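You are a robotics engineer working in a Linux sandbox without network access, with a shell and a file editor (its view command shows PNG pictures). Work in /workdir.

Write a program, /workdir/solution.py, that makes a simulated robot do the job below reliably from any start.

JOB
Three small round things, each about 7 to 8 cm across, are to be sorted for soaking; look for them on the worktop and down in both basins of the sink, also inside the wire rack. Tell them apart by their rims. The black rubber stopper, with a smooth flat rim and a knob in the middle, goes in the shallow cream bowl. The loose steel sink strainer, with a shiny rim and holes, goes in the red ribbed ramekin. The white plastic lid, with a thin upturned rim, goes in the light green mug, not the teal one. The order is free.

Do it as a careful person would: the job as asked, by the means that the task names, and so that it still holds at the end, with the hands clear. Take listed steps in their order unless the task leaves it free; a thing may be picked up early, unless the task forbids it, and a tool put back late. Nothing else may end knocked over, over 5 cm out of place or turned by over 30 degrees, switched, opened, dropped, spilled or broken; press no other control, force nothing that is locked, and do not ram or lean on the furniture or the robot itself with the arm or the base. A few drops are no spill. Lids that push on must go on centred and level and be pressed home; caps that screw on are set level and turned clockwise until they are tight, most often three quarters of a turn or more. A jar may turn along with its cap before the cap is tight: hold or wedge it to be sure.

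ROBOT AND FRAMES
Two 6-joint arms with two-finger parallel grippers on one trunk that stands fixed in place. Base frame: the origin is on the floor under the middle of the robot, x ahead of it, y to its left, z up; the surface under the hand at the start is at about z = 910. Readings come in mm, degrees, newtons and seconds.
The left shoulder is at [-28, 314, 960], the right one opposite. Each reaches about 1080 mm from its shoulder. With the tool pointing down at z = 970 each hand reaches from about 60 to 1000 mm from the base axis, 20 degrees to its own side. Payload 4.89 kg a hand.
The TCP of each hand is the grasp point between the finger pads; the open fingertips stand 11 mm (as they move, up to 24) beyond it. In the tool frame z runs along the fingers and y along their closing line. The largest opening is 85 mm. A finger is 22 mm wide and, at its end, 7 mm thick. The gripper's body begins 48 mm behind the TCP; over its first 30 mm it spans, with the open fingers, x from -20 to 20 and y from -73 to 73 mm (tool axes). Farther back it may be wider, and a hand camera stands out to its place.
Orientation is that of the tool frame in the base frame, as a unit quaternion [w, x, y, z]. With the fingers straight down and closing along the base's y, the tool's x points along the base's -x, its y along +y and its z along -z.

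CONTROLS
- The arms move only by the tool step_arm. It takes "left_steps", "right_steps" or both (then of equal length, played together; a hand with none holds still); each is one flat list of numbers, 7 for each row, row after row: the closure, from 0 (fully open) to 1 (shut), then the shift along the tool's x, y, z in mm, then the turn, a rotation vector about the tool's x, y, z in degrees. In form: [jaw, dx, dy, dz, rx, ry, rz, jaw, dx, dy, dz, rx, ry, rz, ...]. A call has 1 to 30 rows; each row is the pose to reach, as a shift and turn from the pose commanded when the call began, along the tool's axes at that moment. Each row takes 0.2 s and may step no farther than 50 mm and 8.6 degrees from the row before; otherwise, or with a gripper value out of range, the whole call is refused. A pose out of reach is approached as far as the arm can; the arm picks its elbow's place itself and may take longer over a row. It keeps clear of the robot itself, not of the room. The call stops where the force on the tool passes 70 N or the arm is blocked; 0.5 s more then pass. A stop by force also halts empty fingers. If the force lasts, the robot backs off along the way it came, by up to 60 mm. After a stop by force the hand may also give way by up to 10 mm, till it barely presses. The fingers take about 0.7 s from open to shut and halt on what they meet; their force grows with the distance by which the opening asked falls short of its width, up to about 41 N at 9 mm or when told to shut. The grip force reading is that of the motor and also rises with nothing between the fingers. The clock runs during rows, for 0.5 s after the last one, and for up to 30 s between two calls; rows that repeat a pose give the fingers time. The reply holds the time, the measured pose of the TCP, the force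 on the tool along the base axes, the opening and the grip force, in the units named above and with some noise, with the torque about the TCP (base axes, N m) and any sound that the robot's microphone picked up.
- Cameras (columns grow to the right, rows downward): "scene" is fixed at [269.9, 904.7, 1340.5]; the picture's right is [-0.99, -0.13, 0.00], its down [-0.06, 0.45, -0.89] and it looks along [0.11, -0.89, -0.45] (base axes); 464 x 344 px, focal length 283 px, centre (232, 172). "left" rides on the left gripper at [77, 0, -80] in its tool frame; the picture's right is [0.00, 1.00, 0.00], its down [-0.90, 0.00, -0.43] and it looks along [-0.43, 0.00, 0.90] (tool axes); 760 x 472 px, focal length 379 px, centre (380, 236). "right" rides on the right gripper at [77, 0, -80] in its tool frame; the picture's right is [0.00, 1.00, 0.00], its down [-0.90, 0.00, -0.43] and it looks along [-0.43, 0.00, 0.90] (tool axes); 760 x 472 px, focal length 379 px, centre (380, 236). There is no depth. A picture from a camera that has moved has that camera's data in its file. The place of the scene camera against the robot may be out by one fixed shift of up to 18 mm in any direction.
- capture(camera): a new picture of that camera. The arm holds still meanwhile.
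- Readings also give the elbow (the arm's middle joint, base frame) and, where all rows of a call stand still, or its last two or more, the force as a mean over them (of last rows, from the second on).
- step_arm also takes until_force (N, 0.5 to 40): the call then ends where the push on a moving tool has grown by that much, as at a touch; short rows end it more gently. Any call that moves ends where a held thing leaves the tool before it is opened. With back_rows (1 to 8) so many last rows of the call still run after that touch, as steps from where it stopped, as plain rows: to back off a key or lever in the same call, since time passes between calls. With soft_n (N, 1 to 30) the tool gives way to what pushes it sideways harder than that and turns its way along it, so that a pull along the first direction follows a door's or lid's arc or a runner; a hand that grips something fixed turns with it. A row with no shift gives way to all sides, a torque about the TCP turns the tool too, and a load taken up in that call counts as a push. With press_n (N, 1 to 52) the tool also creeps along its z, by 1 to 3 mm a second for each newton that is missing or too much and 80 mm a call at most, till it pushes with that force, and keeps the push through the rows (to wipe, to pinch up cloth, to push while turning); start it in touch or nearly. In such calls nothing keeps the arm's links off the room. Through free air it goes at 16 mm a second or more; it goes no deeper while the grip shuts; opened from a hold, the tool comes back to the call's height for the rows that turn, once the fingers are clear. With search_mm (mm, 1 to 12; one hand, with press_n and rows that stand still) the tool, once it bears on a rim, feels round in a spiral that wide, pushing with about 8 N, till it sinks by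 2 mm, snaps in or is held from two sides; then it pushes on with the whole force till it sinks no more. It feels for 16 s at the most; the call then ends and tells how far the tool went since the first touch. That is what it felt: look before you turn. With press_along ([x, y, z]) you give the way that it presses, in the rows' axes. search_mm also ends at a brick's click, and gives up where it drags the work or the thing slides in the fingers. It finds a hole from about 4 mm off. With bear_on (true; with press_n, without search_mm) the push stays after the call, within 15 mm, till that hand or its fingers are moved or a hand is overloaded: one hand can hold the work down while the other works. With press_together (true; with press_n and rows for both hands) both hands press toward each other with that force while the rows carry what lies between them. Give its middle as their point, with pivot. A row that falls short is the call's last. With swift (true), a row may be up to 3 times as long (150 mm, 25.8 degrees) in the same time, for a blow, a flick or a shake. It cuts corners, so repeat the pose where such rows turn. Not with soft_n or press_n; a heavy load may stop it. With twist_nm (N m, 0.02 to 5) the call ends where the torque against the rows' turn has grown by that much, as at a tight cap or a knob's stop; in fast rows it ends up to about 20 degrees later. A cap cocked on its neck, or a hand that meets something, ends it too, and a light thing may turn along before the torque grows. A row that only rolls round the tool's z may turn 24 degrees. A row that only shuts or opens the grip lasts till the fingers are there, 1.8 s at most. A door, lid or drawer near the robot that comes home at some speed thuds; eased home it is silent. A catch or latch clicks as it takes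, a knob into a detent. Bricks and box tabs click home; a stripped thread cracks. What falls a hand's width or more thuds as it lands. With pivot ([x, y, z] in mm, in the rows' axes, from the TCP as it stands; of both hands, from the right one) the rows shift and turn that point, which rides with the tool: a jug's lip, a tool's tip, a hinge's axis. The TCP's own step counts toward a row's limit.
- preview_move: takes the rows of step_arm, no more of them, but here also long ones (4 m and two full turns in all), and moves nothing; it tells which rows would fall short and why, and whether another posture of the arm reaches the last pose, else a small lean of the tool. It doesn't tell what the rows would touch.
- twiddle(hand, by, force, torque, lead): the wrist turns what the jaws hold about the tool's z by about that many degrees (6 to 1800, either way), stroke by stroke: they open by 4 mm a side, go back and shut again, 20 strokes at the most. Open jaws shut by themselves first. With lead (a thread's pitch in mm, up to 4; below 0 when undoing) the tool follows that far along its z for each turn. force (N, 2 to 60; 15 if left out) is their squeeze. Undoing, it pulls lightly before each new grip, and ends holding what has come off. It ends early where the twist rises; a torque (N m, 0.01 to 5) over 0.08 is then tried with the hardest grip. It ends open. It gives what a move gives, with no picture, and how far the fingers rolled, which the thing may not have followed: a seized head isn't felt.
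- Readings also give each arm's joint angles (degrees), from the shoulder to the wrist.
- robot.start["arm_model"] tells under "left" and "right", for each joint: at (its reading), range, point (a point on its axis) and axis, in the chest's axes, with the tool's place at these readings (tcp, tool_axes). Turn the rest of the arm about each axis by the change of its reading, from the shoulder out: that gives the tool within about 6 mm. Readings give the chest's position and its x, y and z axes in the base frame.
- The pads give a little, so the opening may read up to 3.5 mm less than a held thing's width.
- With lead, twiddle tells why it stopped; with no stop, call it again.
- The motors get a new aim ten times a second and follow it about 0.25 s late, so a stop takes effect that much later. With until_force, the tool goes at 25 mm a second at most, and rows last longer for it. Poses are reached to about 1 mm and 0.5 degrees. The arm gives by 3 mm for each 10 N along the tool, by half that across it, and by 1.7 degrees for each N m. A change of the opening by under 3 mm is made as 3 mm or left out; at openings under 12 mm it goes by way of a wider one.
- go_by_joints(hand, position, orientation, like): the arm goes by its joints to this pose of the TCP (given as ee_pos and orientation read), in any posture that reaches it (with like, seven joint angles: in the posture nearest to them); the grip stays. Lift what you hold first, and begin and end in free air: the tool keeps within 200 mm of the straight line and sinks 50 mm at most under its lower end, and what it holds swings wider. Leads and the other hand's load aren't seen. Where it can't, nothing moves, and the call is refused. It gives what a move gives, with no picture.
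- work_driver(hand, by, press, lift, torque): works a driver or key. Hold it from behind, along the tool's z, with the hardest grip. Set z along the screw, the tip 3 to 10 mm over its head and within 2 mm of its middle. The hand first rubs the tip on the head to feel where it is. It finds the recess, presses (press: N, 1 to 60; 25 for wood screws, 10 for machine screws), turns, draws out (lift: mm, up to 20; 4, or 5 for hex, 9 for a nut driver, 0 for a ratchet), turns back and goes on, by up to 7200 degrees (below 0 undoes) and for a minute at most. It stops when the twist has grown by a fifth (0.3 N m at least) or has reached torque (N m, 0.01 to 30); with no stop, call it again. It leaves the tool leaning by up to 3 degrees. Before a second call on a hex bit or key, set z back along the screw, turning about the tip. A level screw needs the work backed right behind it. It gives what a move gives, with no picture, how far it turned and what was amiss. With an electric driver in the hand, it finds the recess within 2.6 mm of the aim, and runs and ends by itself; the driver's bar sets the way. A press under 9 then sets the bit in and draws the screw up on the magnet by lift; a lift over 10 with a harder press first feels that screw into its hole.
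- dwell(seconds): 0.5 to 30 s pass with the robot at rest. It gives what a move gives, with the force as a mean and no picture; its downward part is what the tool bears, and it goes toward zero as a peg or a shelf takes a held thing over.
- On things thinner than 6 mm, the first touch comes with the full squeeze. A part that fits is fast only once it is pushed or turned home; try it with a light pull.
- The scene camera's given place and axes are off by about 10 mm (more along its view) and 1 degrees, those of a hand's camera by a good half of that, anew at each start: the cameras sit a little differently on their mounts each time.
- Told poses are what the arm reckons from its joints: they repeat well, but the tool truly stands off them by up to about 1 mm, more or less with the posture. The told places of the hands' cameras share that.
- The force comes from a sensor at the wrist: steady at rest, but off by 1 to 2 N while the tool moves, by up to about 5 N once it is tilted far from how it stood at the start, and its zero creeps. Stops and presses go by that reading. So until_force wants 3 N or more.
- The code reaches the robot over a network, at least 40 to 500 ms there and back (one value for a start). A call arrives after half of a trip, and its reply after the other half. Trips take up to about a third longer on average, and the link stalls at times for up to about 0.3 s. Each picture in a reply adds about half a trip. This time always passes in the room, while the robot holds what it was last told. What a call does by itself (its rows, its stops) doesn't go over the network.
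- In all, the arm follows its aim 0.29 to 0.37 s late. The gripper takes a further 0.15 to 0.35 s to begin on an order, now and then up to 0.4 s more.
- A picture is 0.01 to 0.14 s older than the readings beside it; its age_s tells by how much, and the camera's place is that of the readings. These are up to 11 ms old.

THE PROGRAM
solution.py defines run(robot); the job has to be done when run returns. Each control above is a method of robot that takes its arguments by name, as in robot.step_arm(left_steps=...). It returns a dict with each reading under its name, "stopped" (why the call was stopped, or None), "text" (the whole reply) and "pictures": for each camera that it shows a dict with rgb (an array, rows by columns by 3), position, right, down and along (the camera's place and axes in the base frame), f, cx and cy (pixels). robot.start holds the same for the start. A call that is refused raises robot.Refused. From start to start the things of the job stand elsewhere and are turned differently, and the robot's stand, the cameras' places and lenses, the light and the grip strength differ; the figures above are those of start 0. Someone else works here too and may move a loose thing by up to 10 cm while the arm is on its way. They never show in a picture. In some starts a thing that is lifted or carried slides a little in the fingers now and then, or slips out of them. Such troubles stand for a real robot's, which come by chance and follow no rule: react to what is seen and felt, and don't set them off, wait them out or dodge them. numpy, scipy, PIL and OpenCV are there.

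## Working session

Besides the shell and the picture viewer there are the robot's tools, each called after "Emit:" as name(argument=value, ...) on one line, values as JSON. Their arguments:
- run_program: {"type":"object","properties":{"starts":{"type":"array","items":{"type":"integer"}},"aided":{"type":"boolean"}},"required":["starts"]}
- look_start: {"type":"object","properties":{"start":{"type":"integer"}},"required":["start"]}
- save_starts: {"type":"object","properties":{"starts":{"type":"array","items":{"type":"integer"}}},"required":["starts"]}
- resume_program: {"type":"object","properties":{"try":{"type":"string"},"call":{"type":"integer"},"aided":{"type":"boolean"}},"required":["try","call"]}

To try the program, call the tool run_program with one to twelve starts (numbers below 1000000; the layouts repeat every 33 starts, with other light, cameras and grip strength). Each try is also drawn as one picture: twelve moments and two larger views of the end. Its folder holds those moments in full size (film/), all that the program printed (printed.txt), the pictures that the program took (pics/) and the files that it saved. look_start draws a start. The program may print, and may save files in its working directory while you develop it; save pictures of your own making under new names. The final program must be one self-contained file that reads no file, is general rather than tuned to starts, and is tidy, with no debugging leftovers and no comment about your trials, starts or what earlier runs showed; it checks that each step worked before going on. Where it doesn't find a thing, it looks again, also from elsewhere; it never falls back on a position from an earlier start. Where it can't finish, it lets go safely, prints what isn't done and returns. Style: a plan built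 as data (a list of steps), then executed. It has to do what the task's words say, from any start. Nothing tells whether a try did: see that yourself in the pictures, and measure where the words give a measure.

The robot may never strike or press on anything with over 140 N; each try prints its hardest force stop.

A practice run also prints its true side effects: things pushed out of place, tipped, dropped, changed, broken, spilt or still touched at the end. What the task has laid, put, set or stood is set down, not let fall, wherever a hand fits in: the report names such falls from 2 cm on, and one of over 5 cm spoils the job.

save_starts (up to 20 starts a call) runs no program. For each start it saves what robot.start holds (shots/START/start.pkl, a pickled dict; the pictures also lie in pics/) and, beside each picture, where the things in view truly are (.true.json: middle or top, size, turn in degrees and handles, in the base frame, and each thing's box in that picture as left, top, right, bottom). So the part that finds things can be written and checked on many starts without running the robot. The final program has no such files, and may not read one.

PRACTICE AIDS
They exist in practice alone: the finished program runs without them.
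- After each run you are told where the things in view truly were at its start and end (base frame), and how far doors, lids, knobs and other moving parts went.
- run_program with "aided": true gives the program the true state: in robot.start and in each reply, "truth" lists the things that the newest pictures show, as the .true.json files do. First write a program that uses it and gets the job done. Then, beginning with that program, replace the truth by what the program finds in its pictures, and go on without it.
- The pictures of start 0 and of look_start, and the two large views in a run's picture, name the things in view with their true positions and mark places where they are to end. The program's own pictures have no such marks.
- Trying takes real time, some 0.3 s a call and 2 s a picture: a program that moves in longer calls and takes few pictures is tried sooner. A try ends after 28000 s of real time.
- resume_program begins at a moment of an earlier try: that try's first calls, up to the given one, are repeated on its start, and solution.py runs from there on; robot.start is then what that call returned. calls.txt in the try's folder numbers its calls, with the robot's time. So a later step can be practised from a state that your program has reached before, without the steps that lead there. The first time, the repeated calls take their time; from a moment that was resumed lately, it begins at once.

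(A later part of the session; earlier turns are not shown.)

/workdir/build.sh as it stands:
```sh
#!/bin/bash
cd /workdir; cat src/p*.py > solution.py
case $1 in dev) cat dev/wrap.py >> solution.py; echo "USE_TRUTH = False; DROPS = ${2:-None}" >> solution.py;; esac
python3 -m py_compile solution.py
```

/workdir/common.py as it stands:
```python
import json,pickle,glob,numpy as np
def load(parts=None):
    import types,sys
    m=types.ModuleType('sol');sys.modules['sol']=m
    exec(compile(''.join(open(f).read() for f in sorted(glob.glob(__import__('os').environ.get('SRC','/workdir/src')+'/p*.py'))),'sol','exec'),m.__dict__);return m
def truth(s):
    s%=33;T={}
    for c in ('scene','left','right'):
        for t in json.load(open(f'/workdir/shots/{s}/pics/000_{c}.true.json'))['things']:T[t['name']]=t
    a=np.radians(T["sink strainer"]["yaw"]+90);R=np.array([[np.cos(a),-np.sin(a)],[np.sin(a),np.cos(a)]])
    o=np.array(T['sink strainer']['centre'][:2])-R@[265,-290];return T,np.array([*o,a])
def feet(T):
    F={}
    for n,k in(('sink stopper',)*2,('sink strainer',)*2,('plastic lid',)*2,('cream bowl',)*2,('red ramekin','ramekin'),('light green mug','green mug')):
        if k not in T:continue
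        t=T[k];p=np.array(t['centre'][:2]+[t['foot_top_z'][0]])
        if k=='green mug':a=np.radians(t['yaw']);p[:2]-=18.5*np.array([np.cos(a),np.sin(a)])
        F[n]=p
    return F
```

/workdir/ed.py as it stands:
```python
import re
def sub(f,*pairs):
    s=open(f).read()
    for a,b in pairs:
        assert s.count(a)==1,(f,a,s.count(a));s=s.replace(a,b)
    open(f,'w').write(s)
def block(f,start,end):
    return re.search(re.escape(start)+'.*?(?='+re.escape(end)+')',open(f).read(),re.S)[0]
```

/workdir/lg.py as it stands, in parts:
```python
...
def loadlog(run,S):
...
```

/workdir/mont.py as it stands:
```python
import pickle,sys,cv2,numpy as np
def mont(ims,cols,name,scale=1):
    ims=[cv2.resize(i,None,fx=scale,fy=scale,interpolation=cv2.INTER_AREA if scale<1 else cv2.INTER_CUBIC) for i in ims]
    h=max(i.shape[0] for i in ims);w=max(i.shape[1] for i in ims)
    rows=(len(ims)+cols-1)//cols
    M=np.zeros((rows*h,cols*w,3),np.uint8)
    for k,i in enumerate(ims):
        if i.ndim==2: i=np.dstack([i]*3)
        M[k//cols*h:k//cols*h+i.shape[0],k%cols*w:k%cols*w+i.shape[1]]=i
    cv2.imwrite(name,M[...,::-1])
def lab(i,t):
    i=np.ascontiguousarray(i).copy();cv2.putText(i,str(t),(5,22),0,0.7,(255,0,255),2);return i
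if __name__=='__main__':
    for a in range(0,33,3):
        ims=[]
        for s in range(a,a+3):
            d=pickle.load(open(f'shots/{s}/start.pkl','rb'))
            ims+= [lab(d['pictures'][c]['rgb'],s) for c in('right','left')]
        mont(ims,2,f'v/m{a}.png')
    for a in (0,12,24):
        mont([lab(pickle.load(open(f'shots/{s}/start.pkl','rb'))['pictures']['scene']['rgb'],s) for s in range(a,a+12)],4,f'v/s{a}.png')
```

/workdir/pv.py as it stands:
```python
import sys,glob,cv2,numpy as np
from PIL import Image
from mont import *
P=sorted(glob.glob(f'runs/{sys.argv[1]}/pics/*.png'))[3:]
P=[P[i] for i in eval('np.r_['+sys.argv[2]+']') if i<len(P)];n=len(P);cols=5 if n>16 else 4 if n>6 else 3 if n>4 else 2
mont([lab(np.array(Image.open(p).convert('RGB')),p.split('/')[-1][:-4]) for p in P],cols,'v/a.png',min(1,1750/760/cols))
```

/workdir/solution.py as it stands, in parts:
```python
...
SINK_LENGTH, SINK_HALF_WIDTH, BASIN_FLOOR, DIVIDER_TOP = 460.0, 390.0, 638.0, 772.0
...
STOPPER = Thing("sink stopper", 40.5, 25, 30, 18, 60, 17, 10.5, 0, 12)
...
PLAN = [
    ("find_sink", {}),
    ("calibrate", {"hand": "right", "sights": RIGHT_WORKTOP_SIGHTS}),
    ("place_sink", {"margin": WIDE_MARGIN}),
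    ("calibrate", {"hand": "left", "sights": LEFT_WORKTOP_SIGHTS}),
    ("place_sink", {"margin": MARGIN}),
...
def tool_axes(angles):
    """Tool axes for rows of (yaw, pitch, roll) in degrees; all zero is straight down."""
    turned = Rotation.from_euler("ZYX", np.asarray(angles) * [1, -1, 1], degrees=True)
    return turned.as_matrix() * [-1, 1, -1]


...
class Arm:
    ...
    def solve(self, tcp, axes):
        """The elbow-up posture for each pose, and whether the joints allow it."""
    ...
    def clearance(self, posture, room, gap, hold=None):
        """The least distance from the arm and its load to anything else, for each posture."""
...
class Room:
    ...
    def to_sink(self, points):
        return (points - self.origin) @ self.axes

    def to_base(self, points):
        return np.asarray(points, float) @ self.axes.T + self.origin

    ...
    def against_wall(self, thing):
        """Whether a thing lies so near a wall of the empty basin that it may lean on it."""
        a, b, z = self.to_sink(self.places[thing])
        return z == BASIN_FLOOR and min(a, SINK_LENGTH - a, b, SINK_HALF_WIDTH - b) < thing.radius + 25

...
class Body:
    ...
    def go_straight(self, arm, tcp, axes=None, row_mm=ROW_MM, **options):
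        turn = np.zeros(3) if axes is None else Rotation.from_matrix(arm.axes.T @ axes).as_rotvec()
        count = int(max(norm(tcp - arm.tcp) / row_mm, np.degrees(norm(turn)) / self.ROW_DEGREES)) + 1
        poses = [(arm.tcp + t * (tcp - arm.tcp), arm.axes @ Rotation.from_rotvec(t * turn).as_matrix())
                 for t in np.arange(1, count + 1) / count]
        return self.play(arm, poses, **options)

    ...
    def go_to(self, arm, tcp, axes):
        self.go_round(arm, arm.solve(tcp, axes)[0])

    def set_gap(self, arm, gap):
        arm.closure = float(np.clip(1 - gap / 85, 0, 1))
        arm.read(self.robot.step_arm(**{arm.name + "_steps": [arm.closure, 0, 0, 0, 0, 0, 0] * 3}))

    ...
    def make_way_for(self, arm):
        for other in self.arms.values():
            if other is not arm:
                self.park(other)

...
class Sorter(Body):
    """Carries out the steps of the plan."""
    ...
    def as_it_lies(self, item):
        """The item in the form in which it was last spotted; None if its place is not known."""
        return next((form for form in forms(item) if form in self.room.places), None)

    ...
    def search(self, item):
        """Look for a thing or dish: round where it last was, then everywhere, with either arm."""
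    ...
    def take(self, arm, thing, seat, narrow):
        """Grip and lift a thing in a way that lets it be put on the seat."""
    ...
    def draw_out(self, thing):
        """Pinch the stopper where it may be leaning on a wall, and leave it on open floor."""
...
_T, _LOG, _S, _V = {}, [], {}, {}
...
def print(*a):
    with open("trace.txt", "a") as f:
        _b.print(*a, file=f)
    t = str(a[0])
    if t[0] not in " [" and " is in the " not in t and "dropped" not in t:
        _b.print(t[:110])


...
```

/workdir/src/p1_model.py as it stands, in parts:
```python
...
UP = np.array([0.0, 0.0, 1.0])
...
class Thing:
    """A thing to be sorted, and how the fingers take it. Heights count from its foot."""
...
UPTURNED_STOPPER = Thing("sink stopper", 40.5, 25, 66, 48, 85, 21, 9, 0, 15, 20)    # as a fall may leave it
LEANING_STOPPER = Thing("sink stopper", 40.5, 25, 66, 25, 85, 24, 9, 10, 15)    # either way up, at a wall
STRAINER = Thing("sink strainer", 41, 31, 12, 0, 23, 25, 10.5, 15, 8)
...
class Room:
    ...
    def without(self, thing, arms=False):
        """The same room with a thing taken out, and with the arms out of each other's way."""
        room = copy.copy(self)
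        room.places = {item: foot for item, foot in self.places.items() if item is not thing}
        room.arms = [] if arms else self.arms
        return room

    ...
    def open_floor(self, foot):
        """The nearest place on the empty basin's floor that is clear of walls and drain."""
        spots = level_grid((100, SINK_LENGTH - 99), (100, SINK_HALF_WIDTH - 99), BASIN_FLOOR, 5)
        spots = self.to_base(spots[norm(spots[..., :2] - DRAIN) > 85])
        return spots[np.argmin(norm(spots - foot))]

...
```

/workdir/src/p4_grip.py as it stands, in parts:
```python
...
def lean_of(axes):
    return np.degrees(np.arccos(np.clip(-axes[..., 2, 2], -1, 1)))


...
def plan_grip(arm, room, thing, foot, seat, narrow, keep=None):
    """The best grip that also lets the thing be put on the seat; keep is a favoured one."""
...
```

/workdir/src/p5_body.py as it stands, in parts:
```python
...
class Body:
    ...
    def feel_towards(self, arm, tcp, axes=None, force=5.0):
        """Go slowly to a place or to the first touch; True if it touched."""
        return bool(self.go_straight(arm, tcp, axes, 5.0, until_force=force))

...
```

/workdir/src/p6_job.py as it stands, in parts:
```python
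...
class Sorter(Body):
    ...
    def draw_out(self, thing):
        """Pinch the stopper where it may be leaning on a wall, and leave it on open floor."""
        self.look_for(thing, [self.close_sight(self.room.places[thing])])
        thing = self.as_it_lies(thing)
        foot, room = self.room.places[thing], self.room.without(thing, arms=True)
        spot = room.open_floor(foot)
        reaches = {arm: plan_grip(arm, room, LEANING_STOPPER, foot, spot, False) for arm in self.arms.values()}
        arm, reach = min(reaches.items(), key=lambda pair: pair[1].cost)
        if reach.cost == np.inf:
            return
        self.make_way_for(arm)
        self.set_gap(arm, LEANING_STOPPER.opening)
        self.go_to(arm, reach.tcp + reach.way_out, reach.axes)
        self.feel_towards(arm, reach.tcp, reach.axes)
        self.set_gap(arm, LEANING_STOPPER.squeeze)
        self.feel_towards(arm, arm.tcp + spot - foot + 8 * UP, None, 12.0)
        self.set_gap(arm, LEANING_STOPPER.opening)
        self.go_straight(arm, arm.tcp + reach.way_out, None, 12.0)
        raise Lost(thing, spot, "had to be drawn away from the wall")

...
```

```bash
cd /workdir && cat > dev/stage.py <<'EOF'

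def _cycle(self):
    rng = np.random.default_rng()
    arm, room = self.arms["left"], self.room
    self.make_way_for(arm)
    mid = room.to_base((200, 200, BASIN_FLOOR))
    self.last_seen[STOPPER.name] = mid
    for n in range(_N):
        first, got = None, False
        for attempt in range(8):
            try:
                if not self.as_it_lies(STOPPER):
                    self.search(STOPPER)
                t = _T["sink stopper"]
                first = first or (room.to_sink(np.array(t["centre"])).round(), t.get("tilt"))
                if room.against_wall(self.as_it_lies(STOPPER)):
                    self.draw_out(self.as_it_lies(STOPPER))
                self.take(arm, self.as_it_lies(STOPPER), mid, False)
                got = True
                break
            except Lost as lost:
                print(" ", lost)
                room.places.pop(lost.item, None)
                self.last_seen[lost.item.name] = lost.place
            except Hopeless as trouble:
                print(" ", trouble)
                break
            except Trouble as trouble:
                print(" ", trouble)
        print(f"CYCLE {n} {first} -> {got} after {attempt + 1}")
        if not got:
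            return
        for k in range(300):
            wall = rng.integers(4)
            s, d, h = rng.uniform(0, 1), rng.uniform(44, 58), rng.uniform(30, 170)
            p = [(70 + 320 * s, SINK_HALF_WIDTH - d), (70 + 320 * s, 12 + d), (d, 80 + 240 * s), (SINK_LENGTH - d, 80 + 240 * s)][wall]
            foot = room.to_base((*p, BASIN_FLOOR + h))
            axes = tool_axes([(rng.uniform(0, 360), rng.uniform(-45, 45), rng.uniform(-15, 15))])[0]
            tcp = foot - axes @ arm.hold.foot
            post, ok = arm.solve(tcp, axes)
            if ok and arm.clearance(post[None], room, 85)[0] > 4 and arm.clearance(post[None], room, arm.gap, arm.hold)[0] > 0:
                try:
                    self.go_to(arm, tcp, axes)
                    break
                except NoWay:
                    continue
        arm.hold = None
        self.set_gap(arm, 85)
        self.go_straight(arm, arm.tcp - 60 * axes[:, 2], None, 12.0)
        self.last_seen[STOPPER.name] = foot
        arm.misses = []
Sorter.cycle = _cycle
_N = 14
PLAN[:] = [("preload", {}), ("cycle", {})]
EOF
python3 mkres.py 029_start4130 dev/stage.py && python3 -m py_compile solution.py; cat lg.py | head -40; ls shots | wc -l
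```

```text
from common import *
import cv2
from mont import *
def loadlog(run,S):
    D=pickle.load(open(sorted(glob.glob(f'/workdir/runs/{run}/log.pkl')or glob.glob(f'/workdir/runs/{run}*/log.pkl'))[0],'rb'))
    A={h:S.Arm(h,D['start']) for h in('left','right')};room=S.Room(list(A.values()));room.set_sink(D['sink']);room.margin=30
    if D['rack'] is not None:room.rack_load=D['rack'].astype(np.float32)
    IT={i.name:i for i in list(S.SIGNS)[::-1]};IT['upturned sink stopper']=S.UPTURNED_STOPPER;V=[]
    for i,e in enumerate(D['log']):
        a=A[e['hand']];a.mount=D['mount'][e['hand']];a.tcp,a.axes,a.gap=e['tcp'],e['axes'],e['gap']
        a.hold=e['hold'] and S.Hold(IT[e['hold'][0]],*e['hold'][1:])
        v=S.View(dict(e['pic'],rgb=cv2.imdecode(e['pic']['rgb'],1)),a);v.e=e;v.index=i;v.T={t['name']:t for t in e['truth'] or []};v.F=feet(v.T);V.append(v)
    for h in A:A[h].white=S.worktop_colour([v for v in V if v.arm.name==h and 'calibrate' in v.e['stack']],room)
    return V,room,A,D
if __name__=='__main__':
    import sys
    S=load();V,room,A,D=loadlog(sys.argv[1],S)
    idx=eval('np.r_['+sys.argv[2]+']') if len(sys.argv)>2 else range(len(V))
    idx=[i for i in idx if i<len(V)]
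    n=len(idx);cols=6 if n>20 else 4 if n>6 else 3 if n>4 else 2
    mont([lab(V[i].rgb,f"{i} {[s for s in V[i].e['stack'] if s not in('look_at','g','take_views','<genexpr>','spot','look_again')][0]}") for i in idx],cols,'v/a.png',min(1,1750/760/cols))
182
```

Emit:
resume_program(try="029_start4130", call=68, aided=true)

```text
start 4130: the program ran to its end; ended at 911 s after 210 calls; force stops 0; side effects: none; picture: runs/051_start4130/film.png
truly, at the start (base frame, mm): sink stopper middle [801.0, 409.0, 650.0], turned 60.0 degrees; cream bowl middle [739.0, -351.0, 932.0], turned -57.0 degrees; sink strainer middle [787.0, -77.0, 671.0], turned -90.0 degrees; ramekin middle [581.0, -691.0, 933.0], turned -63.0 degrees; plastic lid middle [490.0, -401.0, 915.0], turned -72.0 degrees; green mug middle [718.0, -714.0, 955.0], turned 104.0 degrees
truly, at the end (base frame, mm): cream bowl middle [739.0, -351.0, 932.0], turned -57.0 degrees; sink strainer middle [787.0, -77.0, 671.0], turned -90.0 degrees; ramekin middle [581.0, -691.0, 933.0], turned -63.0 degrees; green mug middle [718.0, -714.0, 955.0], turned 104.0 degrees; dishwasher program dial middle [433.0, -515.0, 777.0], turned to 0.0 degrees (shut 0.0, open 240.0)
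truly, parts that move: tap spout turns from 0 (shut) to 60 (open) degrees: 0 at the start, 0 to 0 on the way, 0 at the end; temperature collar turns from 0 (shut) to 90 (open) degrees: -0 at the start, -0 to -0 on the way, -0 at the end; grinding plate turns from 0 (shut) to 360 (open) degrees: 0 at the start, 0 to 0 on the way, 0 at the end; right sink cupboard door turns from 0 (shut) to 108 (open) degrees: 0 at the start, 0 to 0 on the way, 0 at the end; disposer button slides from 0 (shut) to 5 (open) mm: -0 at the start, -0 to -0 on the way, -0 at the end; dishwasher program dial turns from 0 (shut) to 240 (open) degrees: 0 at the start, 0 to 0 on the way, 0 at the end
CYCLE 0 (array([122.,  49., 658.]), 150) -> True after 5
CYCLE 1 (array([213., 299., 650.]), 180) -> True after 1
CYCLE 2 (array([192., 286., 650.]), 180) -> True after 1
CYCLE 3 (array([209., 225., 650.]), 0) -> True after 1
CYCLE 4 (array([251.,  69., 650.]), 0) -> True after 1
CYCLE 5 (array([130., 177., 650.]), 0) -> True after 1
the left camera cannot get a view of that place
CYCLE 6 None -> False after 1
[]
```

```bash
cd /workdir && grep -v "set_gap" runs/051_start4130/trace.txt | cut -c1-200 | head -150
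```

```text
      pic 0 upturned sink stopper 0.31 [642.4 267.9 638. ] err [ 0.4  3.9 19. ] at [122.  49. 619.] tilt 150
[2 t226 cpu1] look_for ['sink stopper']  -> True
[2 t226 cpu1] search ['sink stopper']  
      pic 1 upturned sink stopper 0.36 [643.9 264.9 638. ] err [ 1.9  0.9 19. ] at [122.  49. 619.] tilt 150
[4 t231 cpu1] look_for ['sink stopper']  -> True
[8 t250 cpu0] feel_towards [] left tcp [647.6 267.  675.3] lean 27 gap 85.3 F [-0.2, -0.4, 0.6] aim [647.1 267.5 675.2] -> False
[10 t254 cpu0] feel_towards [] left tcp [648.4 273.  684.6] lean 28 gap 29.2 F [-0.4, 1.3, 4.6] aim [648.  318.8 690.8] -> True
[12 t260 cpu1] draw_out ['sink stopper']  -> raised
  the sink stopper had to be drawn away from the wall
      pic 2 upturned sink stopper 0.51 [650.9 267.4 638. ] err [-0.1  2.4 18. ] at [131.  50. 620.] tilt 152
[14 t264 cpu1] look_for ['sink stopper']  -> True
[14 t264 cpu1] search ['sink stopper']  
      pic 3 upturned sink stopper 0.40 [652.3 266.8 638. ] err [ 1.3  1.8 18. ] at [131.  50. 620.] tilt 152
[16 t272 cpu1] look_for ['sink stopper']  -> True
[21 t292 cpu0] feel_towards [] left tcp [655.5 269.2 675. ] lean 27 gap 85.3 F [0.5, -0.6, 0.7] aim [655.4 269.4 675.2] -> False
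[23 t296 cpu0] feel_towards [] left tcp [654.7 274.9 684.1] lean 28 gap 28.8 F [0.3, 1.1, 5.3] aim [652.7 318.9 690.1] -> True
[25 t302 cpu2] draw_out ['sink stopper']  -> raised
  the sink stopper had to be drawn away from the wall
      pic 4 upturned sink stopper 0.51 [654.9 268.  638. ] err [-0.1  2.  17. ] at [135.  51. 621.] tilt 153
[27 t307 cpu2] look_for ['sink stopper']  -> True
[27 t307 cpu2] search ['sink stopper']  
      pic 5 upturned sink stopper 0.43 [656.4 266.5 638. ] err [ 1.4  0.5 17. ] at [135.  51. 621.] tilt 153
[29 t315 cpu1] look_for ['sink stopper']  -> True
[33 t334 cpu0] feel_towards [] left tcp [658.5 270.  671.6] lean 26 gap 85.3 F [-0.9, -1.0, 0.6] aim [658.5 270.6 671.5] -> False
[35 t337 cpu0] feel_towards [] left tcp [659.  277.2 683.5] lean 26 gap 28.8 F [-0.9, 3.1, 7.3] aim [656.7 320.3 687.4] -> True
[37 t344 cpu2] draw_out ['sink stopper']  -> raised
  the sink stopper had to be drawn away from the wall
      pic 6 upturned sink stopper 0.44 [670.8 270.5 638. ] err [0.8 2.5 7. ] at [150.  53. 631.] tilt 161
[39 t347 cpu1] look_for ['sink stopper']  -> True
[39 t347 cpu1] search ['sink stopper']  
      pic 7 upturned sink stopper 0.46 [671.  269.4 638. ] err [1.  1.4 7. ] at [150.  53. 631.] tilt 161
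[41 t355 cpu1] look_for ['sink stopper']  -> True
[45 t373 cpu0] feel_towards [] left tcp [673.6 273.8 671.8] lean 26 gap 85.3 F [-0.5, -0.5, 0.2] aim [673.1 273.4 671.5] -> False
[47 t379 cpu0] feel_towards [] left tcp [672.  319.5 679. ] lean 25 gap 53.6 F [0.3, -1.8, 0.0] aim [673.2 321.6 684.7] -> False
[49 t384 cpu1] draw_out ['sink stopper']  -> raised
  the sink stopper had to be drawn away from the wall
      pic 8 upturned sink stopper 0.46 [673.6 308.5 638. ] err [0.6 1.5 0. ] at [153.  92. 638.] tilt 180
[51 t388 cpu2] look_for ['sink stopper']  -> True
[51 t388 cpu2] search ['sink stopper']  
      pic 9 sink stopper 0.43 [677.1 308.9 638. ] err [4.1 1.9 0. ] at [153.  92. 638.] tilt 180
      pic 9 upturned sink stopper 1.10 [673.9 308.2 638. ] err [0.9 1.2 0. ] at [153.  92. 638.] tilt 180
[56 t406 cpu0] feel_towards [] left tcp [661.1 295.3 667.7] lean 25 gap 85.0 F [0.3, -0.6, -0.1] aim [661.1 295.4 667.6] -> False
[58 t412 cpu1] take ['sink stopper'] left tcp [703.7 336.4 794.3] lean 25 gap 54.7 F [0.7, -0.8, 0.1] 
CYCLE 0 (array([122.,  49., 658.]), 150) -> True after 5
      pic 10 upturned sink stopper 0.42 [732.5 515.4 638. ] err [0.5 1.4 0. ] at [213. 299. 638.] tilt 180
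[63 t427 cpu1] look_for ['sink stopper']  -> True
[63 t427 cpu1] search ['sink stopper']  
      pic 11 sink stopper 0.47 [735.8 513.2 638. ] err [ 3.8 -0.8  0. ] at [213. 299. 638.] tilt 180
      pic 11 upturned sink stopper 0.82 [732.5 515.  638. ] err [0.5 1.  0. ] at [213. 299. 638.] tilt 180
[67 t440 cpu0] feel_towards [] left tcp [727.3 533.3 668.2] lean 40 gap 85.3 F [0.7, 0.4, 1.3] aim [727.6 533.3 667.5] -> False
[69 t446 cpu1] take ['sink stopper'] left tcp [750.1 445.9 774.9] lean 40 gap 55.1 F [0.2, 0.7, -0.2] 
CYCLE 1 (array([213., 299., 650.]), 180) -> True after 1
      pic 12 upturned sink stopper 0.46 [711.2 501.8 638. ] err [0.2 0.8 0. ] at [192. 286. 638.] tilt 180
[75 t464 cpu1] look_for ['sink stopper']  -> True
[75 t464 cpu1] search ['sink stopper']  
      pic 13 sink stopper 0.51 [713.2 506.7 638. ] err [2.2 5.7 0. ] at [192. 286. 638.] tilt 180
      pic 13 upturned sink stopper 0.98 [711.5 501.9 638. ] err [0.5 0.9 0. ] at [192. 286. 638.] tilt 180
[80 t478 cpu0] feel_towards [] left tcp [706.6 519.6 667.4] lean 35 gap 85.3 F [1.0, 0.1, 1.1] aim [706.8 519.6 667.7] -> False
[82 t484 cpu1] take ['sink stopper'] left tcp [727.4 441.6 782.1] lean 35 gap 55.4 F [1.1, 0.5, 0.1] 
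CYCLE 2 (array([192., 286., 650.]), 180) -> True after 1
      pic 14 sink stopper 0.67 [727.7 441.4 638. ] err [-0.3  1.4  0. ] at [209. 225. 638.] tilt 0
[87 t494 cpu2] look_for ['sink stopper']  -> True
[87 t494 cpu2] search ['sink stopper']  
      pic 15 sink stopper 1.45 [728.2 441.3 638. ] err [0.2 1.3 0. ] at [209. 225. 638.] tilt 0
      pic 15 upturned sink stopper 0.00 None 
[92 t510 cpu0] feel_towards [] left tcp [729.2 438.5 674.1] lean 10 gap 60.1 F [0.7, -0.3, 0.2] aim [729.1 438.1 673.8] -> False
[94 t516 cpu1] take ['sink stopper'] left tcp [735.4 414.3 811.7] lean 10 gap 25.9 F [0.3, 0.1, -0.3] 
CYCLE 3 (array([209., 225., 650.]), 0) -> True after 1
      pic 16 sink stopper 0.77 [771.6 284.9 638. ] err [0.6 0.9 0. ] at [251.  69. 638.] tilt 0
[99 t526 cpu1] look_for ['sink stopper']  -> True
[99 t526 cpu1] search ['sink stopper']  
      pic 17 sink stopper 1.18 [772.5 283.6 638. ] err [ 1.5 -0.4  0. ] at [251.  69. 638.] tilt 0
      pic 17 upturned sink stopper 0.20 [765.7 296.2 638. ] err [-5.3 12.2  0. ] at [251.  69. 638.] tilt 0
[104 t542 cpu0] feel_towards [] left tcp [770. 288. 674.] lean 15 gap 60.5 F [0.0, -1.2, -0.5] aim [769.9 288.1 674.3] -> False
[106 t548 cpu1] take ['sink stopper'] left tcp [751.2 319.7 809.1] lean 15 gap 25.6 F [0.2, -0.5, -1.5] 
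CYCLE 4 (array([251.,  69., 650.]), 0) -> True after 1
      pic 18 sink stopper 0.87 [650.1 392.8 638. ] err [0.1 0.8 0. ] at [130. 177. 638.] tilt 0
[112 t569 cpu2] look_for ['sink stopper']  -> True
[112 t569 cpu2] search ['sink stopper']  
      pic 19 sink stopper 1.50 [650.2 392.3 638. ] err [0.2 0.3 0. ] at [130. 177. 638.] tilt 0
      pic 19 upturned sink stopper 0.00 None 
[116 t583 cpu0] feel_towards [] left tcp [655.3 392.4 674.7] lean 15 gap 60.1 F [0.3, -0.5, 0.1] aim [655.4 392.3 674.3] -> False
[118 t589 cpu1] take ['sink stopper'] left tcp [691.1 392.1 810.2] lean 15 gap 25.9 F [0.7, -0.1, 0.1] 
CYCLE 5 (array([130., 177., 650.]), 0) -> True after 1
[125 t608 cpu4] look_for ['sink stopper']  -> False
[125 t608 cpu0] look_for ['sink stopper']  -> False
[133 t626 cpu6] look_for ['sink stopper']  -> False
[133 t626 cpu0] look_for ['sink stopper']  -> False
[165 t744 cpu26] look_for ['sink stopper']  -> False
[165 t744 cpu0] look_for ['sink stopper']  -> False
[170 t762 cpu4] look_for ['sink stopper']  -> False
[170 t762 cpu0] look_for ['sink stopper']  -> False
[178 t779 cpu6] look_for ['sink stopper']  -> False
[178 t779 cpu0] look_for ['sink stopper']  -> False
the left camera cannot get a view of that place
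[210 t910 cpu27] look_for ['sink stopper']  -> False
[210 t910 cpu0] look_for ['sink stopper']  -> False
[210 t910 cpu72] search ['sink stopper']  -> raised
  the sink stopper is nowhere to be seen
CYCLE 6 None -> False after 1
```

```bash
cd /workdir && python3 pv.py 051_start4130 20:24; python3 - <<'EOF'
import pickle
D=pickle.load(open('runs/051_start4130/log.pkl','rb'))
import numpy as np
print(D['sink'])
for i,e in enumerate(D['log']):
    if i>=19:
        t=[t for t in e['truth'] or [] if t['name']=='sink stopper']
        print(i,e['stack'][:4],t and (t[0]['centre'],t[0].get('tilt')))
EOF
```

```text
[5.20112625e+02 2.14511270e+02 2.77094538e-03]
19 ['look_again', 'take', 'g', '_cycle'] ([650.0, 392.0, 650.0], 0)
20 ['look_at', 'take_views', 'spot', 'look_for'] ([845.0, 362.0, 643.0], 84)
21 ['look_at', 'take_views', 'spot', 'look_for'] ([845.0, 362.0, 643.0], 84)
22 ['look_at', 'take_views', 'spot', 'look_for'] ([845.0, 362.0, 643.0], 84)
23 ['look_at', 'take_views', 'spot', 'look_for'] ([845.0, 362.0, 643.0], 84)
24 ['look_at', 'take_views', 'spot', 'look_for'] ([845.0, 362.0, 643.0], 84)
25 ['look_at', 'take_views', 'spot', 'look_for'] ([845.0, 362.0, 643.0], 84)
26 ['look_at', 'take_views', 'spot', 'look_for'] []
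27 ['look_at', 'take_views', 'spot', 'look_for'] ([845.0, 362.0, 643.0], 84)
28 ['look_at', 'take_views', 'spot', 'look_for'] ([845.0, 362.0, 643.0], 84)
29 ['look_at', 'take_views', 'spot', 'look_for'] ([845.0, 362.0, 643.0], 84)
30 ['look_at', 'take_views', 'spot', 'look_for'] ([845.0, 362.0, 643.0], 84)
31 ['look_at', 'take_views', 'spot', 'look_for'] ([845.0, 362.0, 643.0], 84)
32 ['look_at', 'take_views', 'spot', 'look_for'] ([845.0, 362.0, 643.0], 84)
33 ['look_at', 'take_views', 'spot', 'look_for'] ([845.0, 362.0, 643.0], 84)
34 ['look_at', 'take_views', 'spot', 'look_for'] ([845.0, 362.0, 643.0], 84)
35 ['look_at', 'take_views', 'spot', 'look_for'] ([845.0, 362.0, 643.0], 84)
36 ['look_at', 'take_views', 'spot', 'look_for'] ([845.0, 362.0, 643.0], 84)
37 ['look_at', 'take_views', 'spot', 'look_for'] ([845.0, 362.0, 643.0], 84)
38 ['look_at', 'take_views', 'spot', 'look_for'] ([845.0, 362.0, 643.0], 84)
39 ['look_at', 'take_views', 'spot', 'look_for'] ([845.0, 362.0, 643.0], 84)
40 ['look_at', 'take_views', 'spot', 'look_for'] ([845.0, 362.0, 643.0], 84)
41 ['look_at', 'take_views', 'spot', 'look_for'] ([845.0, 362.0, 643.0], 84)
42 ['look_at', 'take_views', 'spot', 'look_for'] ([845.0, 362.0, 643.0], 84)
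43 ['look_at', 'take_views', 'spot', 'look_for'] ([845.0, 362.0, 643.0], 84)
44 ['look_at', 'take_views', 'spot', 'look_for'] ([845.0, 362.0, 643.0], 84)
45 ['look_at', 'take_views', 'spot', 'look_for'] ([845.0, 362.0, 643.0], 84)
46 ['look_at', 'take_views', 'spot', 'look_for'] ([845.0, 362.0, 643.0], 84)
47 ['look_at', 'take_views', 'spot', 'look_for'] []
48 ['look_at', 'take_views', 'spot', 'look_for'] ([845.0, 362.0, 643.0], 84)
49 ['look_at', 'take_views', 'spot', 'look_for'] ([845.0, 362.0, 643.0], 84)
50 ['look_at', 'take_views', 'spot', 'look_for'] ([845.0, 362.0, 643.0], 84)
51 ['look_at', 'take_views', 'spot', 'look_for'] ([845.0, 362.0, 643.0], 84)
52 ['look_at', 'take_views', 'spot', 'look_for'] ([845.0, 362.0, 643.0], 84)
53 ['look_at', 'take_views', 'spot', 'look_for'] ([845.0, 362.0, 643.0], 84)
54 ['look_at', 'take_views', 'spot', 'look_for'] ([845.0, 362.0, 643.0], 84)
```

View /workdir/v/a.png

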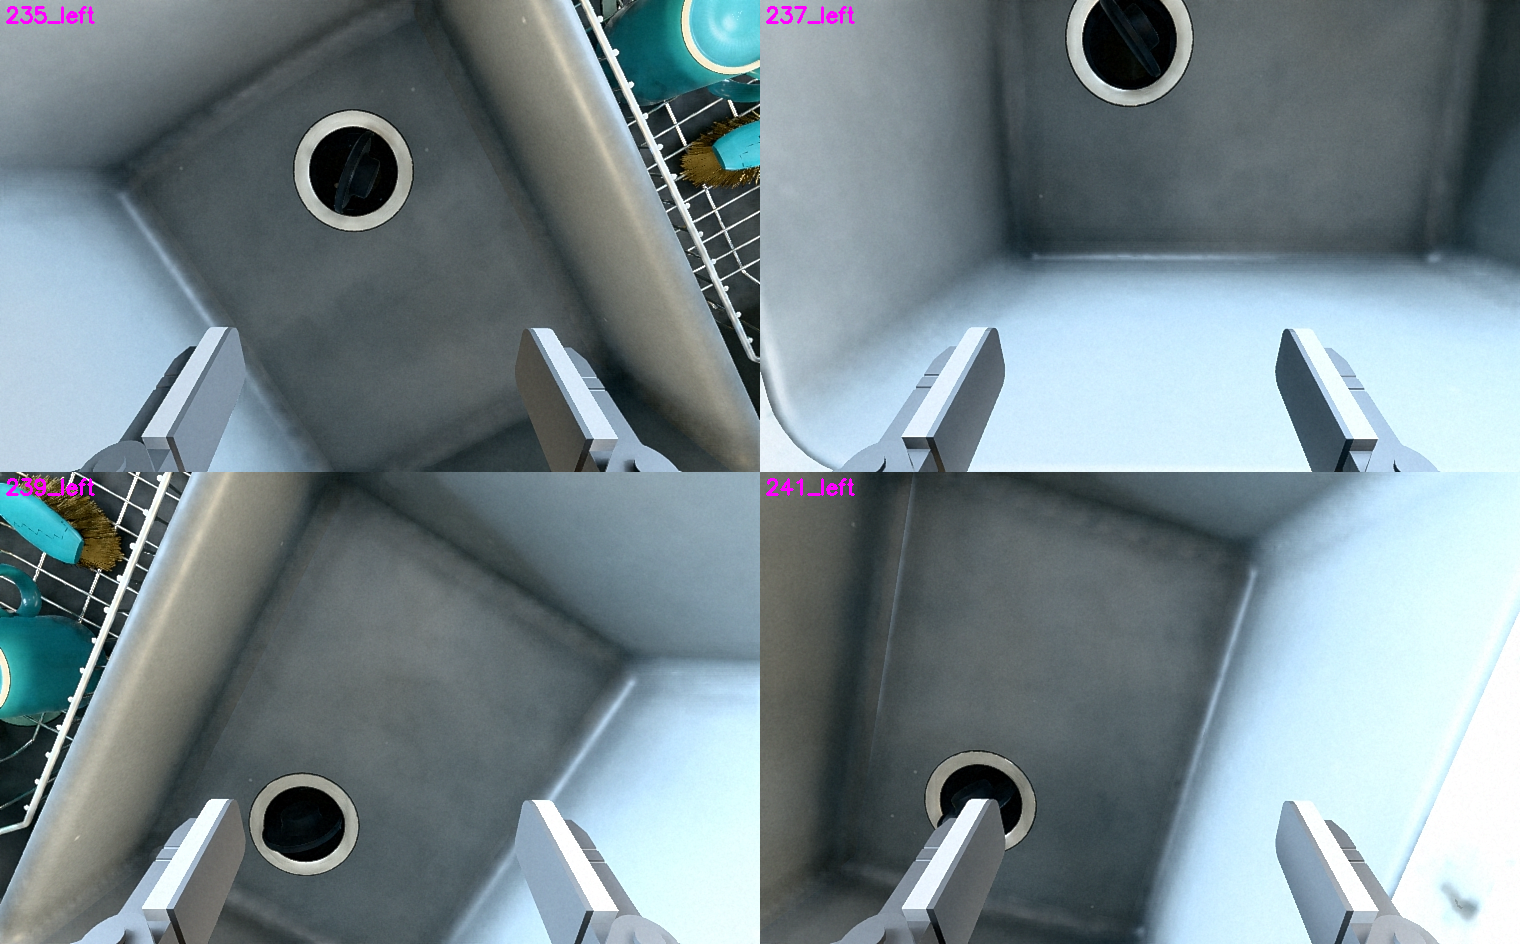

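```bash
cd /workdir && ./build.sh && cat > lean.py <<'EOF'
from lg import *
import dataclasses
S=load()
for run in ('029_start4130','049_start4130'):
    pass
V,room,A,D=loadlog('029_start4130',S)
for a in A.values(): a.hold=None
room=room.without(S.STOPPER,arms=True);room.places={}
pts=[(a,49) for a in (70,122,180,240,300,380)]+[(a,334) for a in (70,122,180,240,300,380)]+[(56,b) for b in (100,180,260)]+[(404,b) for b in (100,180,260)]
for p in pts:
    foot=room.to_base((*p,638));spot=room.open_floor(foot);out=[]
    for sl in (0,5,10):
        T=dataclasses.replace(S.LEANING_STOPPER,side_lean=sl)
        r=min((S.plan_grip(a,room,T,foot,spot,False) for a in A.values()),key=lambda r:r.cost)
        out.append(f"{r.cost:5.0f} lean {S.lean_of(r.axes):3.0f} side {np.degrees(np.arcsin(r.axes[2,1])):3.0f} y {(r.axes[:,1]@room.axes).round(1)}")
    print(p,' | '.join(out))
EOF
python3 lean.py
python3 - <<'EOF'
import glob,json,numpy as np
f=sorted(glob.glob('/workdir/shots/*/pics/*.true.json'))
print(len(f), f[:2])
EOF
```

```text
(70, 49)   inf lean  45 side   0 y [0. 1. 0.] |   150 lean  40 side   4 y [-0.8  0.5  0.1] |   150 lean  40 side   4 y [-0.8  0.5  0.1]
(122, 49)   129 lean  30 side   0 y [-0.9  0.5  0. ] |   118 lean  21 side  -5 y [ 1.  -0.3 -0.1] |    95 lean  27 side  -9 y [ 0.9 -0.3 -0.2]
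(180, 49)    72 lean  25 side   0 y [ 1.  -0.3  0. ] |    58 lean  25 side  -5 y [ 1.  -0.  -0.1] |    58 lean  25 side  -5 y [ 1.  -0.  -0.1]
(240, 49)    63 lean  25 side   0 y [ 1. -0.  0.] |    53 lean  25 side  -5 y [ 1.   0.2 -0.1] |    53 lean  25 side  -5 y [ 1.   0.2 -0.1]
(300, 49)    63 lean  25 side   0 y [ 1. -0.  0.] |    53 lean  25 side  -5 y [ 1.   0.2 -0.1] |    53 lean  25 side  -5 y [ 1.   0.2 -0.1]
(380, 49)   126 lean  25 side   0 y [0.9 0.5 0. ] |   117 lean  21 side   5 y [1.  0.3 0.1] |    91 lean  27 side   9 y [0.9 0.3 0.2]
(70, 334)   inf lean  45 side   0 y [0. 1. 0.] |   inf lean  45 side  -4 y [-0.1  1.  -0.1] |   inf lean  46 side  -7 y [-0.1  1.  -0.1]
(122, 334)   130 lean  45 side   0 y [0.9 0.5 0. ] |   130 lean  45 side   0 y [0.9 0.5 0. ] |   123 lean  41 side   8 y [0.8 0.6 0.1]
(180, 334)   106 lean  45 side   0 y [0.9 0.5 0. ] |    93 lean  45 side   4 y [0.9 0.4 0.1] |    93 lean  45 side   4 y [0.9 0.4 0.1]
(240, 334)    88 lean  40 side  -0 y [ 1.   0.3 -0. ] |    84 lean  40 side   4 y [-1.  -0.1  0.1] |    84 lean  40 side   4 y [-1.  -0.1  0.1]
(300, 334)    84 lean  40 side  -0 y [-1.  0. -0.] |    83 lean  40 side   4 y [-1.   0.2  0.1] |    83 lean  40 side   4 y [-1.   0.2  0.1]
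(380, 334)   152 lean  45 side   0 y [-0.9  0.5  0. ] |   132 lean  45 side   4 y [-0.9  0.4  0.1] |   132 lean  45 side   4 y [-0.9  0.4  0.1]
(56, 100)    70 lean  35 side   0 y [-0.3  1.   0. ] |    67 lean  30 side   4 y [-0.5  0.9  0.1] |    65 lean  31 side   9 y [-0.4  0.9  0.2]
(56, 180)    69 lean  35 side   0 y [0. 1. 0.] |    67 lean  30 side  -4 y [ 0.5  0.9 -0.1] |    63 lean  31 side  -9 y [ 0.4  0.9 -0.2]
(56, 260)   101 lean  40 side   0 y [0.5 0.9 0. ] |   100 lean  40 side   0 y [0.5 0.9 0. ] |    82 lean  41 side   8 y [0.4 0.9 0.1]
(404, 100)    57 lean  20 side  -0 y [ 0.3  1.  -0. ] |    44 lean  21 side  -5 y [ 0.3  1.  -0.1] |    44 lean  21 side  -5 y [ 0.3  1.  -0.1]
(404, 180)    41 lean  20 side   0 y [-0.3  1.   0. ] |    41 lean  20 side   0 y [-0.3  1.   0. ] |    37 lean  18 side  10 y [0.2 1.  0.2]
(404, 260)   136 lean  40 side  -0 y [-0.5  0.9 -0. ] |    97 lean  30 side   4 y [-0.5  0.8  0.1] |    97 lean  30 side   4 y [-0.5  0.8  0.1]
546 ['/workdir/shots/0/pics/000_left.true.json', '/workdir/shots/0/pics/000_right.true.json']
```

```bash
cd /workdir && python3 - <<'EOF'
from ed import *
sub('src/p1_model.py',('LEANING_STOPPER = Thing("sink stopper", 40.5, 25, 66, 25, 85, 24, 9, 10, 15)','LEANING_STOPPER = Thing("sink stopper", 40.5, 25, 66, 25, 85, 24, 9, 0, 15)'))
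sub('src/p6_job.py',('self.feel_towards(arm, arm.tcp + spot - foot + 8 * UP, None, 12.0)','self.feel_towards(arm, arm.tcp + spot - foot + 8 * UP, None, 25.0)'))
EOF
cat common.py | head -40; cat shots/0/pics/000_left.true.json | head -c 1500
```

```text
import json,pickle,glob,numpy as np
def load(parts=None):
    import types,sys
    m=types.ModuleType('sol');sys.modules['sol']=m
    exec(compile(''.join(open(f).read() for f in sorted(glob.glob(__import__('os').environ.get('SRC','/workdir/src')+'/p*.py'))),'sol','exec'),m.__dict__);return m
def truth(s):
    s%=33;T={}
    for c in ('scene','left','right'):
        for t in json.load(open(f'/workdir/shots/{s}/pics/000_{c}.true.json'))['things']:T[t['name']]=t
    a=np.radians(T["sink strainer"]["yaw"]+90);R=np.array([[np.cos(a),-np.sin(a)],[np.sin(a),np.cos(a)]])
    o=np.array(T['sink strainer']['centre'][:2])-R@[265,-290];return T,np.array([*o,a])
def feet(T):
    F={}
    for n,k in(('sink stopper',)*2,('sink strainer',)*2,('plastic lid',)*2,('cream bowl',)*2,('red ramekin','ramekin'),('light green mug','green mug')):
        if k not in T:continue
        t=T[k];p=np.array(t['centre'][:2]+[t['foot_top_z'][0]])
        if k=='green mug':a=np.radians(t['yaw']);p[:2]-=18.5*np.array([np.cos(a),np.sin(a)])
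        F[n]=p
    return F
{"time_s": 0.0, "things": [{"name": "sink stopper", "centre": [512.0, 368.0, 650.0], "size": [81.0, 81.0, 25.0], "yaw": -121.0, "tilt": 0, "foot_top_z": [638.0, 663.0], "box": [571, 161, 613, 203]}, {"name": "cream bowl", "centre": [662.0, -295.0, 932.0], "size": [176.0, 173.0, 45.0], "yaw": -148.0, "tilt": 0, "foot_top_z": [910.0, 955.0], "box": [119, 297, 253, 395]}, {"name": "sink strainer", "centre": [637.0, -27.0, 671.0], "size": [82.0, 78.0, 31.0], "yaw": -90.0, "tilt": 0, "foot_top_z": [655.0, 686.0], "box": [363, 233, 405, 267]}, {"name": "ramekin", "centre": [352.0, -557.0, 933.0], "size": [90.0, 88.0, 46.0], "yaw": -38.0, "tilt": 0, "foot_top_z": [910.0, 956.0]}, {"name": "plastic lid", "centre": [383.0, -438.0, 915.0], "size": [62.0, 62.0, 10.0], "yaw": -111.0, "tilt": 0, "foot_top_z": [910.0, 920.0], "box": [0, 112, 56, 167]}, {"name": "green mug", "centre": [623.0, -609.0, 955.0], "size": [124.0, 85.0, 90.0], "yaw": 180.0, "tilt": 0, "foot_top_z": [910.0, 1000.0], "box": [0, 314, 7, 340]}]}
```

```bash
cd /workdir && python3 mkres.py 029_start4130
```

```text
(no output)
```

Emit:
resume_program(try="029_start4130", call=68, aided=true)

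```text
start 4130: the program ran to its end; ended at 405 s after 66 calls; force stops 0; side effects: none; picture: runs/052_start4130/film.png
truly, at the start (base frame, mm): sink stopper middle [801.0, 409.0, 650.0], turned 60.0 degrees; cream bowl middle [739.0, -351.0, 932.0], turned -57.0 degrees; sink strainer middle [787.0, -77.0, 671.0], turned -90.0 degrees; ramekin middle [581.0, -691.0, 933.0], turned -63.0 degrees; plastic lid middle [490.0, -401.0, 915.0], turned -72.0 degrees; green mug middle [718.0, -714.0, 955.0], turned 104.0 degrees
truly, at the end (base frame, mm): sink stopper middle [738.0, -350.0, 929.0], turned 176.0 degrees; cream bowl middle [739.0, -351.0, 932.0], turned -57.0 degrees; sink strainer middle [787.0, -77.0, 671.0], turned -90.0 degrees; ramekin middle [581.0, -691.0, 933.0], turned -63.0 degrees; green mug middle [718.0, -714.0, 955.0], turned 104.0 degrees; juice glass middle [950.0, -560.0, 956.0], turned -90.0 degrees; disposer button middle [1026.0, -159.0, 918.0], slid to -0.0 (shut 0.0, open 5.0); marbled vase middle [1086.0, -124.0, 1037.0], turned -50.0 degrees; chrysanthemum bouquet middle [1110.0, -128.0, 1149.0], turned -90.0 degrees; tumbler middle [1120.0, -600.0, 956.0], turned -90.0 degrees
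truly, parts that move: tap spout turns from 0 (shut) to 60 (open) degrees: 0 at the start, 0 to 0 on the way, 0 at the end; temperature collar turns from 0 (shut) to 90 (open) degrees: -0 at the start, -0 to -0 on the way, -0 at the end; grinding plate turns from 0 (shut) to 360 (open) degrees: 0 at the start, 0 to 0 on the way, 0 at the end; right sink cupboard door turns from 0 (shut) to 108 (open) degrees: 0 at the start, 0 to 0 on the way, 0 at the end; dishwasher program dial turns from 0 (shut) to 240 (open) degrees: 0 at the start, 0 to 0 on the way, 0 at the end; disposer button slides from 0 (shut) to 5 (open) mm: -0 at the start, -0 to -0 on the way, -0 at the end
what slipped has only now left the left hand
the sink stopper had to be drawn away from the wall
the cream bowl is not where it was
[(True, 1.2, 180)]
```

```bash
cd /workdir && cut -c1-220 runs/052_start4130/trace.txt; python3 - <<'EOF'
from common import *
for s in range(33):
    T,sk=truth(s);c=np.array(T['sink stopper']['centre'][:2])-sk[:2];a=sk[2]
    l=np.array([[np.cos(a),np.sin(a)],[-np.sin(a),np.cos(a)]])@c
    print(s,l.round(),T['sink stopper']['centre'][2],end='; ')
EOF
```

```text
      pic 0 upturned sink stopper 0.44 [642.  265.7 638. ] err [ 0.   1.7 19. ] at [122.  49. 619.] tilt 150
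[2 t226 cpu1] look_for ['sink stopper']  -> True
      pic 1 upturned sink stopper 0.37 [643.5 266.5 638. ] err [ 1.5  2.5 19. ] at [122.  49. 619.] tilt 150
[4 t230 cpu1] look_for ['sink stopper']  -> True
[5 t232 cpu0] set_gap [] left tcp [669.2 311.6 749.3] lean 16 gap 85.3 F [0.1, -0.9, 0.5] 
[8 t242 cpu0] feel_towards [] left tcp [645.2 270.2 667.8] lean 30 gap 85.3 F [-0.6, -0.9, 1.0] aim [645.1 269.4 667.7] -> False
[9 t244 cpu0] set_gap [] left tcp [645.2 272.2 676.5] lean 30 gap 35.6 F [-4.5, 4.6, 25.7] 
   call 10 STOPPED stopped in row 6 (left hand): the held thing left the tool; the commanded pose is now the measured one 23.8 80.3
[10 t246 cpu0] feel_towards [] left tcp [645.4 293.6 671.2] lean 30 gap 23.8 F [0.1, -1.3, 0.9] aim [646.6 320.5 684.5] -> raised
[10 t246 cpu1] draw_out ['sink stopper']  -> raised
what slipped has only now left the left hand
[12 t248 cpu1] look_for ['sink stopper']  -> False
[13 t252 cpu0] set_gap [] left tcp [669.4 312.4 749.9] lean 16 gap 85.3 F [-0.2, -0.5, 0.4] 
[15 t260 cpu0] feel_towards [] left tcp [650.2 276.8 683.2] lean 30 gap 85.3 F [0.2, -0.7, 0.3] aim [645.1 269.4 667.7] -> True
[16 t262 cpu0] set_gap [] left tcp [650.9 276.5 685. ] lean 30 gap 25.2 F [0.9, -0.9, 6.6] 
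[17 t265 cpu0] feel_towards [] left tcp [651.3 325.1 691.1] lean 30 gap 24.8 F [-0.4, -1.1, 0.3] aim [652.3 324.8 693. ] -> False
[18 t267 cpu0] set_gap [] left tcp [651.2 325.  691. ] lean 30 gap 85.3 F [-0.4, -1.4, 0.6] 
[19 t271 cpu1] draw_out ['sink stopper']  -> raised
the sink stopper had to be drawn away from the wall
      pic 3 upturned sink stopper 0.56 [682.6 294.6 638. ] err [0.6 1.6 0. ] at [162.  78. 638.] tilt 180
[21 t274 cpu1] look_for ['sink stopper']  -> True
[21 t274 cpu1] choose_leg ['sink stopper', 'cream bowl']  -> ('left', array([ 519.5, -295.5,  910. ]))
[22 t277 cpu0] set_gap [] left tcp [691.9 342.4 919.9] lean 16 gap 85.3 F [0.0, -0.2, 0.2] 
      pic 4 sink stopper 0.40 [686.  311.7 638. ] err [ 4.  18.7  0. ] at [162.  78. 638.] tilt 180
      pic 4 upturned sink stopper 0.98 [682.9 294.4 638. ] err [0.9 1.4 0. ] at [162.  78. 638.] tilt 180
[27 t294 cpu0] feel_towards [] left tcp [673.7 279.  666.9] lean 20 gap 85.3 F [0.0, -0.8, 0.9] aim [673.8 278.6 667.3] -> False
[28 t297 cpu0] set_gap [] left tcp [674.7 280.4 671.1] lean 20 gap 55.1 F [-1.1, 1.5, 9.9] 
[29 t300 cpu1] take ['sink stopper'] left tcp [697.8 320.9 798.6] lean 20 gap 54.7 F [0.4, -1.0, 0.0] 
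[32 t314 cpu0] feel_towards [] left tcp [ 504.9 -304.   943.3] lean 20 gap 54.7 F [0.5, -0.6, 1.8] aim [ 505.5 -303.6  929.1] -> True
[33 t316 cpu0] set_gap [] left tcp [ 504.9 -304.   943.4] lean 20 gap 85.3 F [0.5, -0.6, 1.0] 
[34 t319 cpu0] let_go [] left tcp [ 506.4 -304.2 1032.8] lean 20 gap 85.3 F [0.0, -0.4, 0.2] -> True
[34 t319 cpu1] put_down [] left tcp [ 506.4 -304.2 1032.8] lean 20 gap 85.3 F [0.0, -0.4, 0.2] 
[34 t319 cpu0] choose_leg ['sink stopper', 'cream bowl']  -> ('right', None)
[37 t332 cpu0] set_gap [] right tcp [ 307.1 -501.8 1318.4] lean 0 gap 85.3 F [-0.3, 0.0, 0.3] 
      pic 5 sink stopper 0.47 [ 518.5 -296.8  910. ] err [1.5 0.2 0. ] at [  -5. -512.  910.] tilt 180
      pic 5 upturned sink stopper 1.10 [ 517.7 -296.3  910. ] err [0.7 0.7 0. ] at [  -5. -512.  910.] tilt 180
[40 t342 cpu0] feel_towards [] right tcp [ 537.7 -296.5  936.4] lean 0 gap 85.3 F [-0.7, 0.1, 0.3] aim [ 537.7 -296.3  936.6] -> False
[41 t344 cpu0] set_gap [] right tcp [ 537.6 -296.4  939.3] lean 0 gap 54.4 F [-1.4, -0.1, 7.8] 
[42 t346 cpu1] take ['sink stopper'] right tcp [ 537.5 -296.3  972. ] lean 1 gap 54.0 F [-0.5, 0.3, -0.1] 
      in hand off [ 1.2 -0.4 -0.1] tilt 179 model 0.6
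      pic 6 cream bowl 0.00 None 
[44 t350 cpu0] put_in ['cream bowl'] right tcp [ 800.2 -349.7 1035.5] lean 0 gap 54.0 F [-0.4, -0.3, -0.6] -> raised
the cream bowl is not where it was
      in hand off [ 1.2 -0.5 -0.2] tilt 164 model 16.2
      in hand off [ 0.8 -1.  -0.2] tilt 173 model 7.4
[48 t358 cpu2] look_for ['cream bowl']  -> False
[48 t358 cpu0] look_for ['cream bowl']  -> False
      in hand off [ 1.  -0.1 -0. ] tilt 168 model 11.5
      in hand off [ 1.  -0.1 -0. ] tilt 168 model 11.5
      in hand off [ 2.  -0.  -0.7] tilt 169 model 11.2
      in hand off [ 1.3 -0.4  0.2] tilt 168 model 11.6
      pic 12 cream bowl 0.52 [ 740.7 -346.6  910. ] err [1.7 4.4 0. ] at [ 217. -566.  910.] tilt 0
[56 t382 cpu5] look_for ['cream bowl']  -> True
[56 t382 cpu7] search ['cream bowl']  
      in hand off [ 1.7 -0.9 -0.2] tilt 179 model 0.5
      pic 13 cream bowl 0.66 [ 739.3 -350.1  910. ] err [0.3 0.9 0. ] at [ 217. -566.  910.] tilt 0
      in hand off [ 1.3 -1.1  0.3] tilt 179 model 0.4
      pic 14 cream bowl 0.61 [ 739.3 -350.2  910. ] err [0.3 0.8 0. ] at [ 217. -566.  910.] tilt 0
[62 t398 cpu0] feel_towards [] right tcp [ 759.3 -350.   946.2] lean 0 gap 54.0 F [-0.1, 0.0, 1.3] aim [ 759.2 -350.2  933.2] -> True
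[63 t399 cpu0] set_gap [] right tcp [ 759.3 -349.9  946.3] lean 0 gap 85.3 F [-0.3, -0.1, 0.3] 
[64 t402 cpu0] let_go [] right tcp [ 758.9 -350.  1036.9] lean 0 gap 85.3 F [-0.3, -0.6, -0.3] -> True
[64 t402 cpu1] put_in ['cream bowl'] right tcp [ 758.9 -350.  1036.9] lean 0 gap 85.3 F [-0.3, -0.6, -0.3] 
      pic 15 cream bowl 1.34 [ 739.4 -349.6  910. ] err [0.4 1.4 0. ] at [ 217. -566.  910.] tilt 0
      inside sink stopper 1.21 truth True
[66 t404 cpu0] lies_in ['sink stopper', 'cream bowl']  -> True
the sink stopper is in the cream bowl
0 [140. 105.] 650.0; 1 [378. 114.] 650.0; 2 [ 75. 149.] 650.0; 3 [145. 249.] 650.0; 4 [335. 249.] 650.0; 5 [279. 196.] 650.0; 6 [386.  82.] 650.0; 7 [327. 113.] 650.0; 8 [324. 229.] 650.0; 9 [283. 285.] 650.0; 10 [181. 178.] 650.0; 11 [287. 204.] 650.0; 12 [205.  72.] 650.0; 13 [272. 189.] 650.0; 14 [207. 175.] 650.0; 15 [204. 167.] 650.0; 16 [281. 196.] 650.0; 17 [305. 319.] 650.0; 18 [336.  86.] 650.0; 19 [293.  93.] 650.0; 20 [308. 281.] 650.0; 21 [378. 220.] 650.0; 22 [227. 100.] 650.0; 23 [129.  95.] 650.0; 24 [244. 261.] 650.0; 25 [131.  82.] 650.0; 26 [217.  67.] 650.0; 27 [162. 156.] 650.0; 28 [374. 110.] 650.0; 29 [341.  64.] 650.0; 30 [232. 287.] 650.0; 31 [201. 211.] 650.0; 32 [185. 179.] 650.0; 
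```

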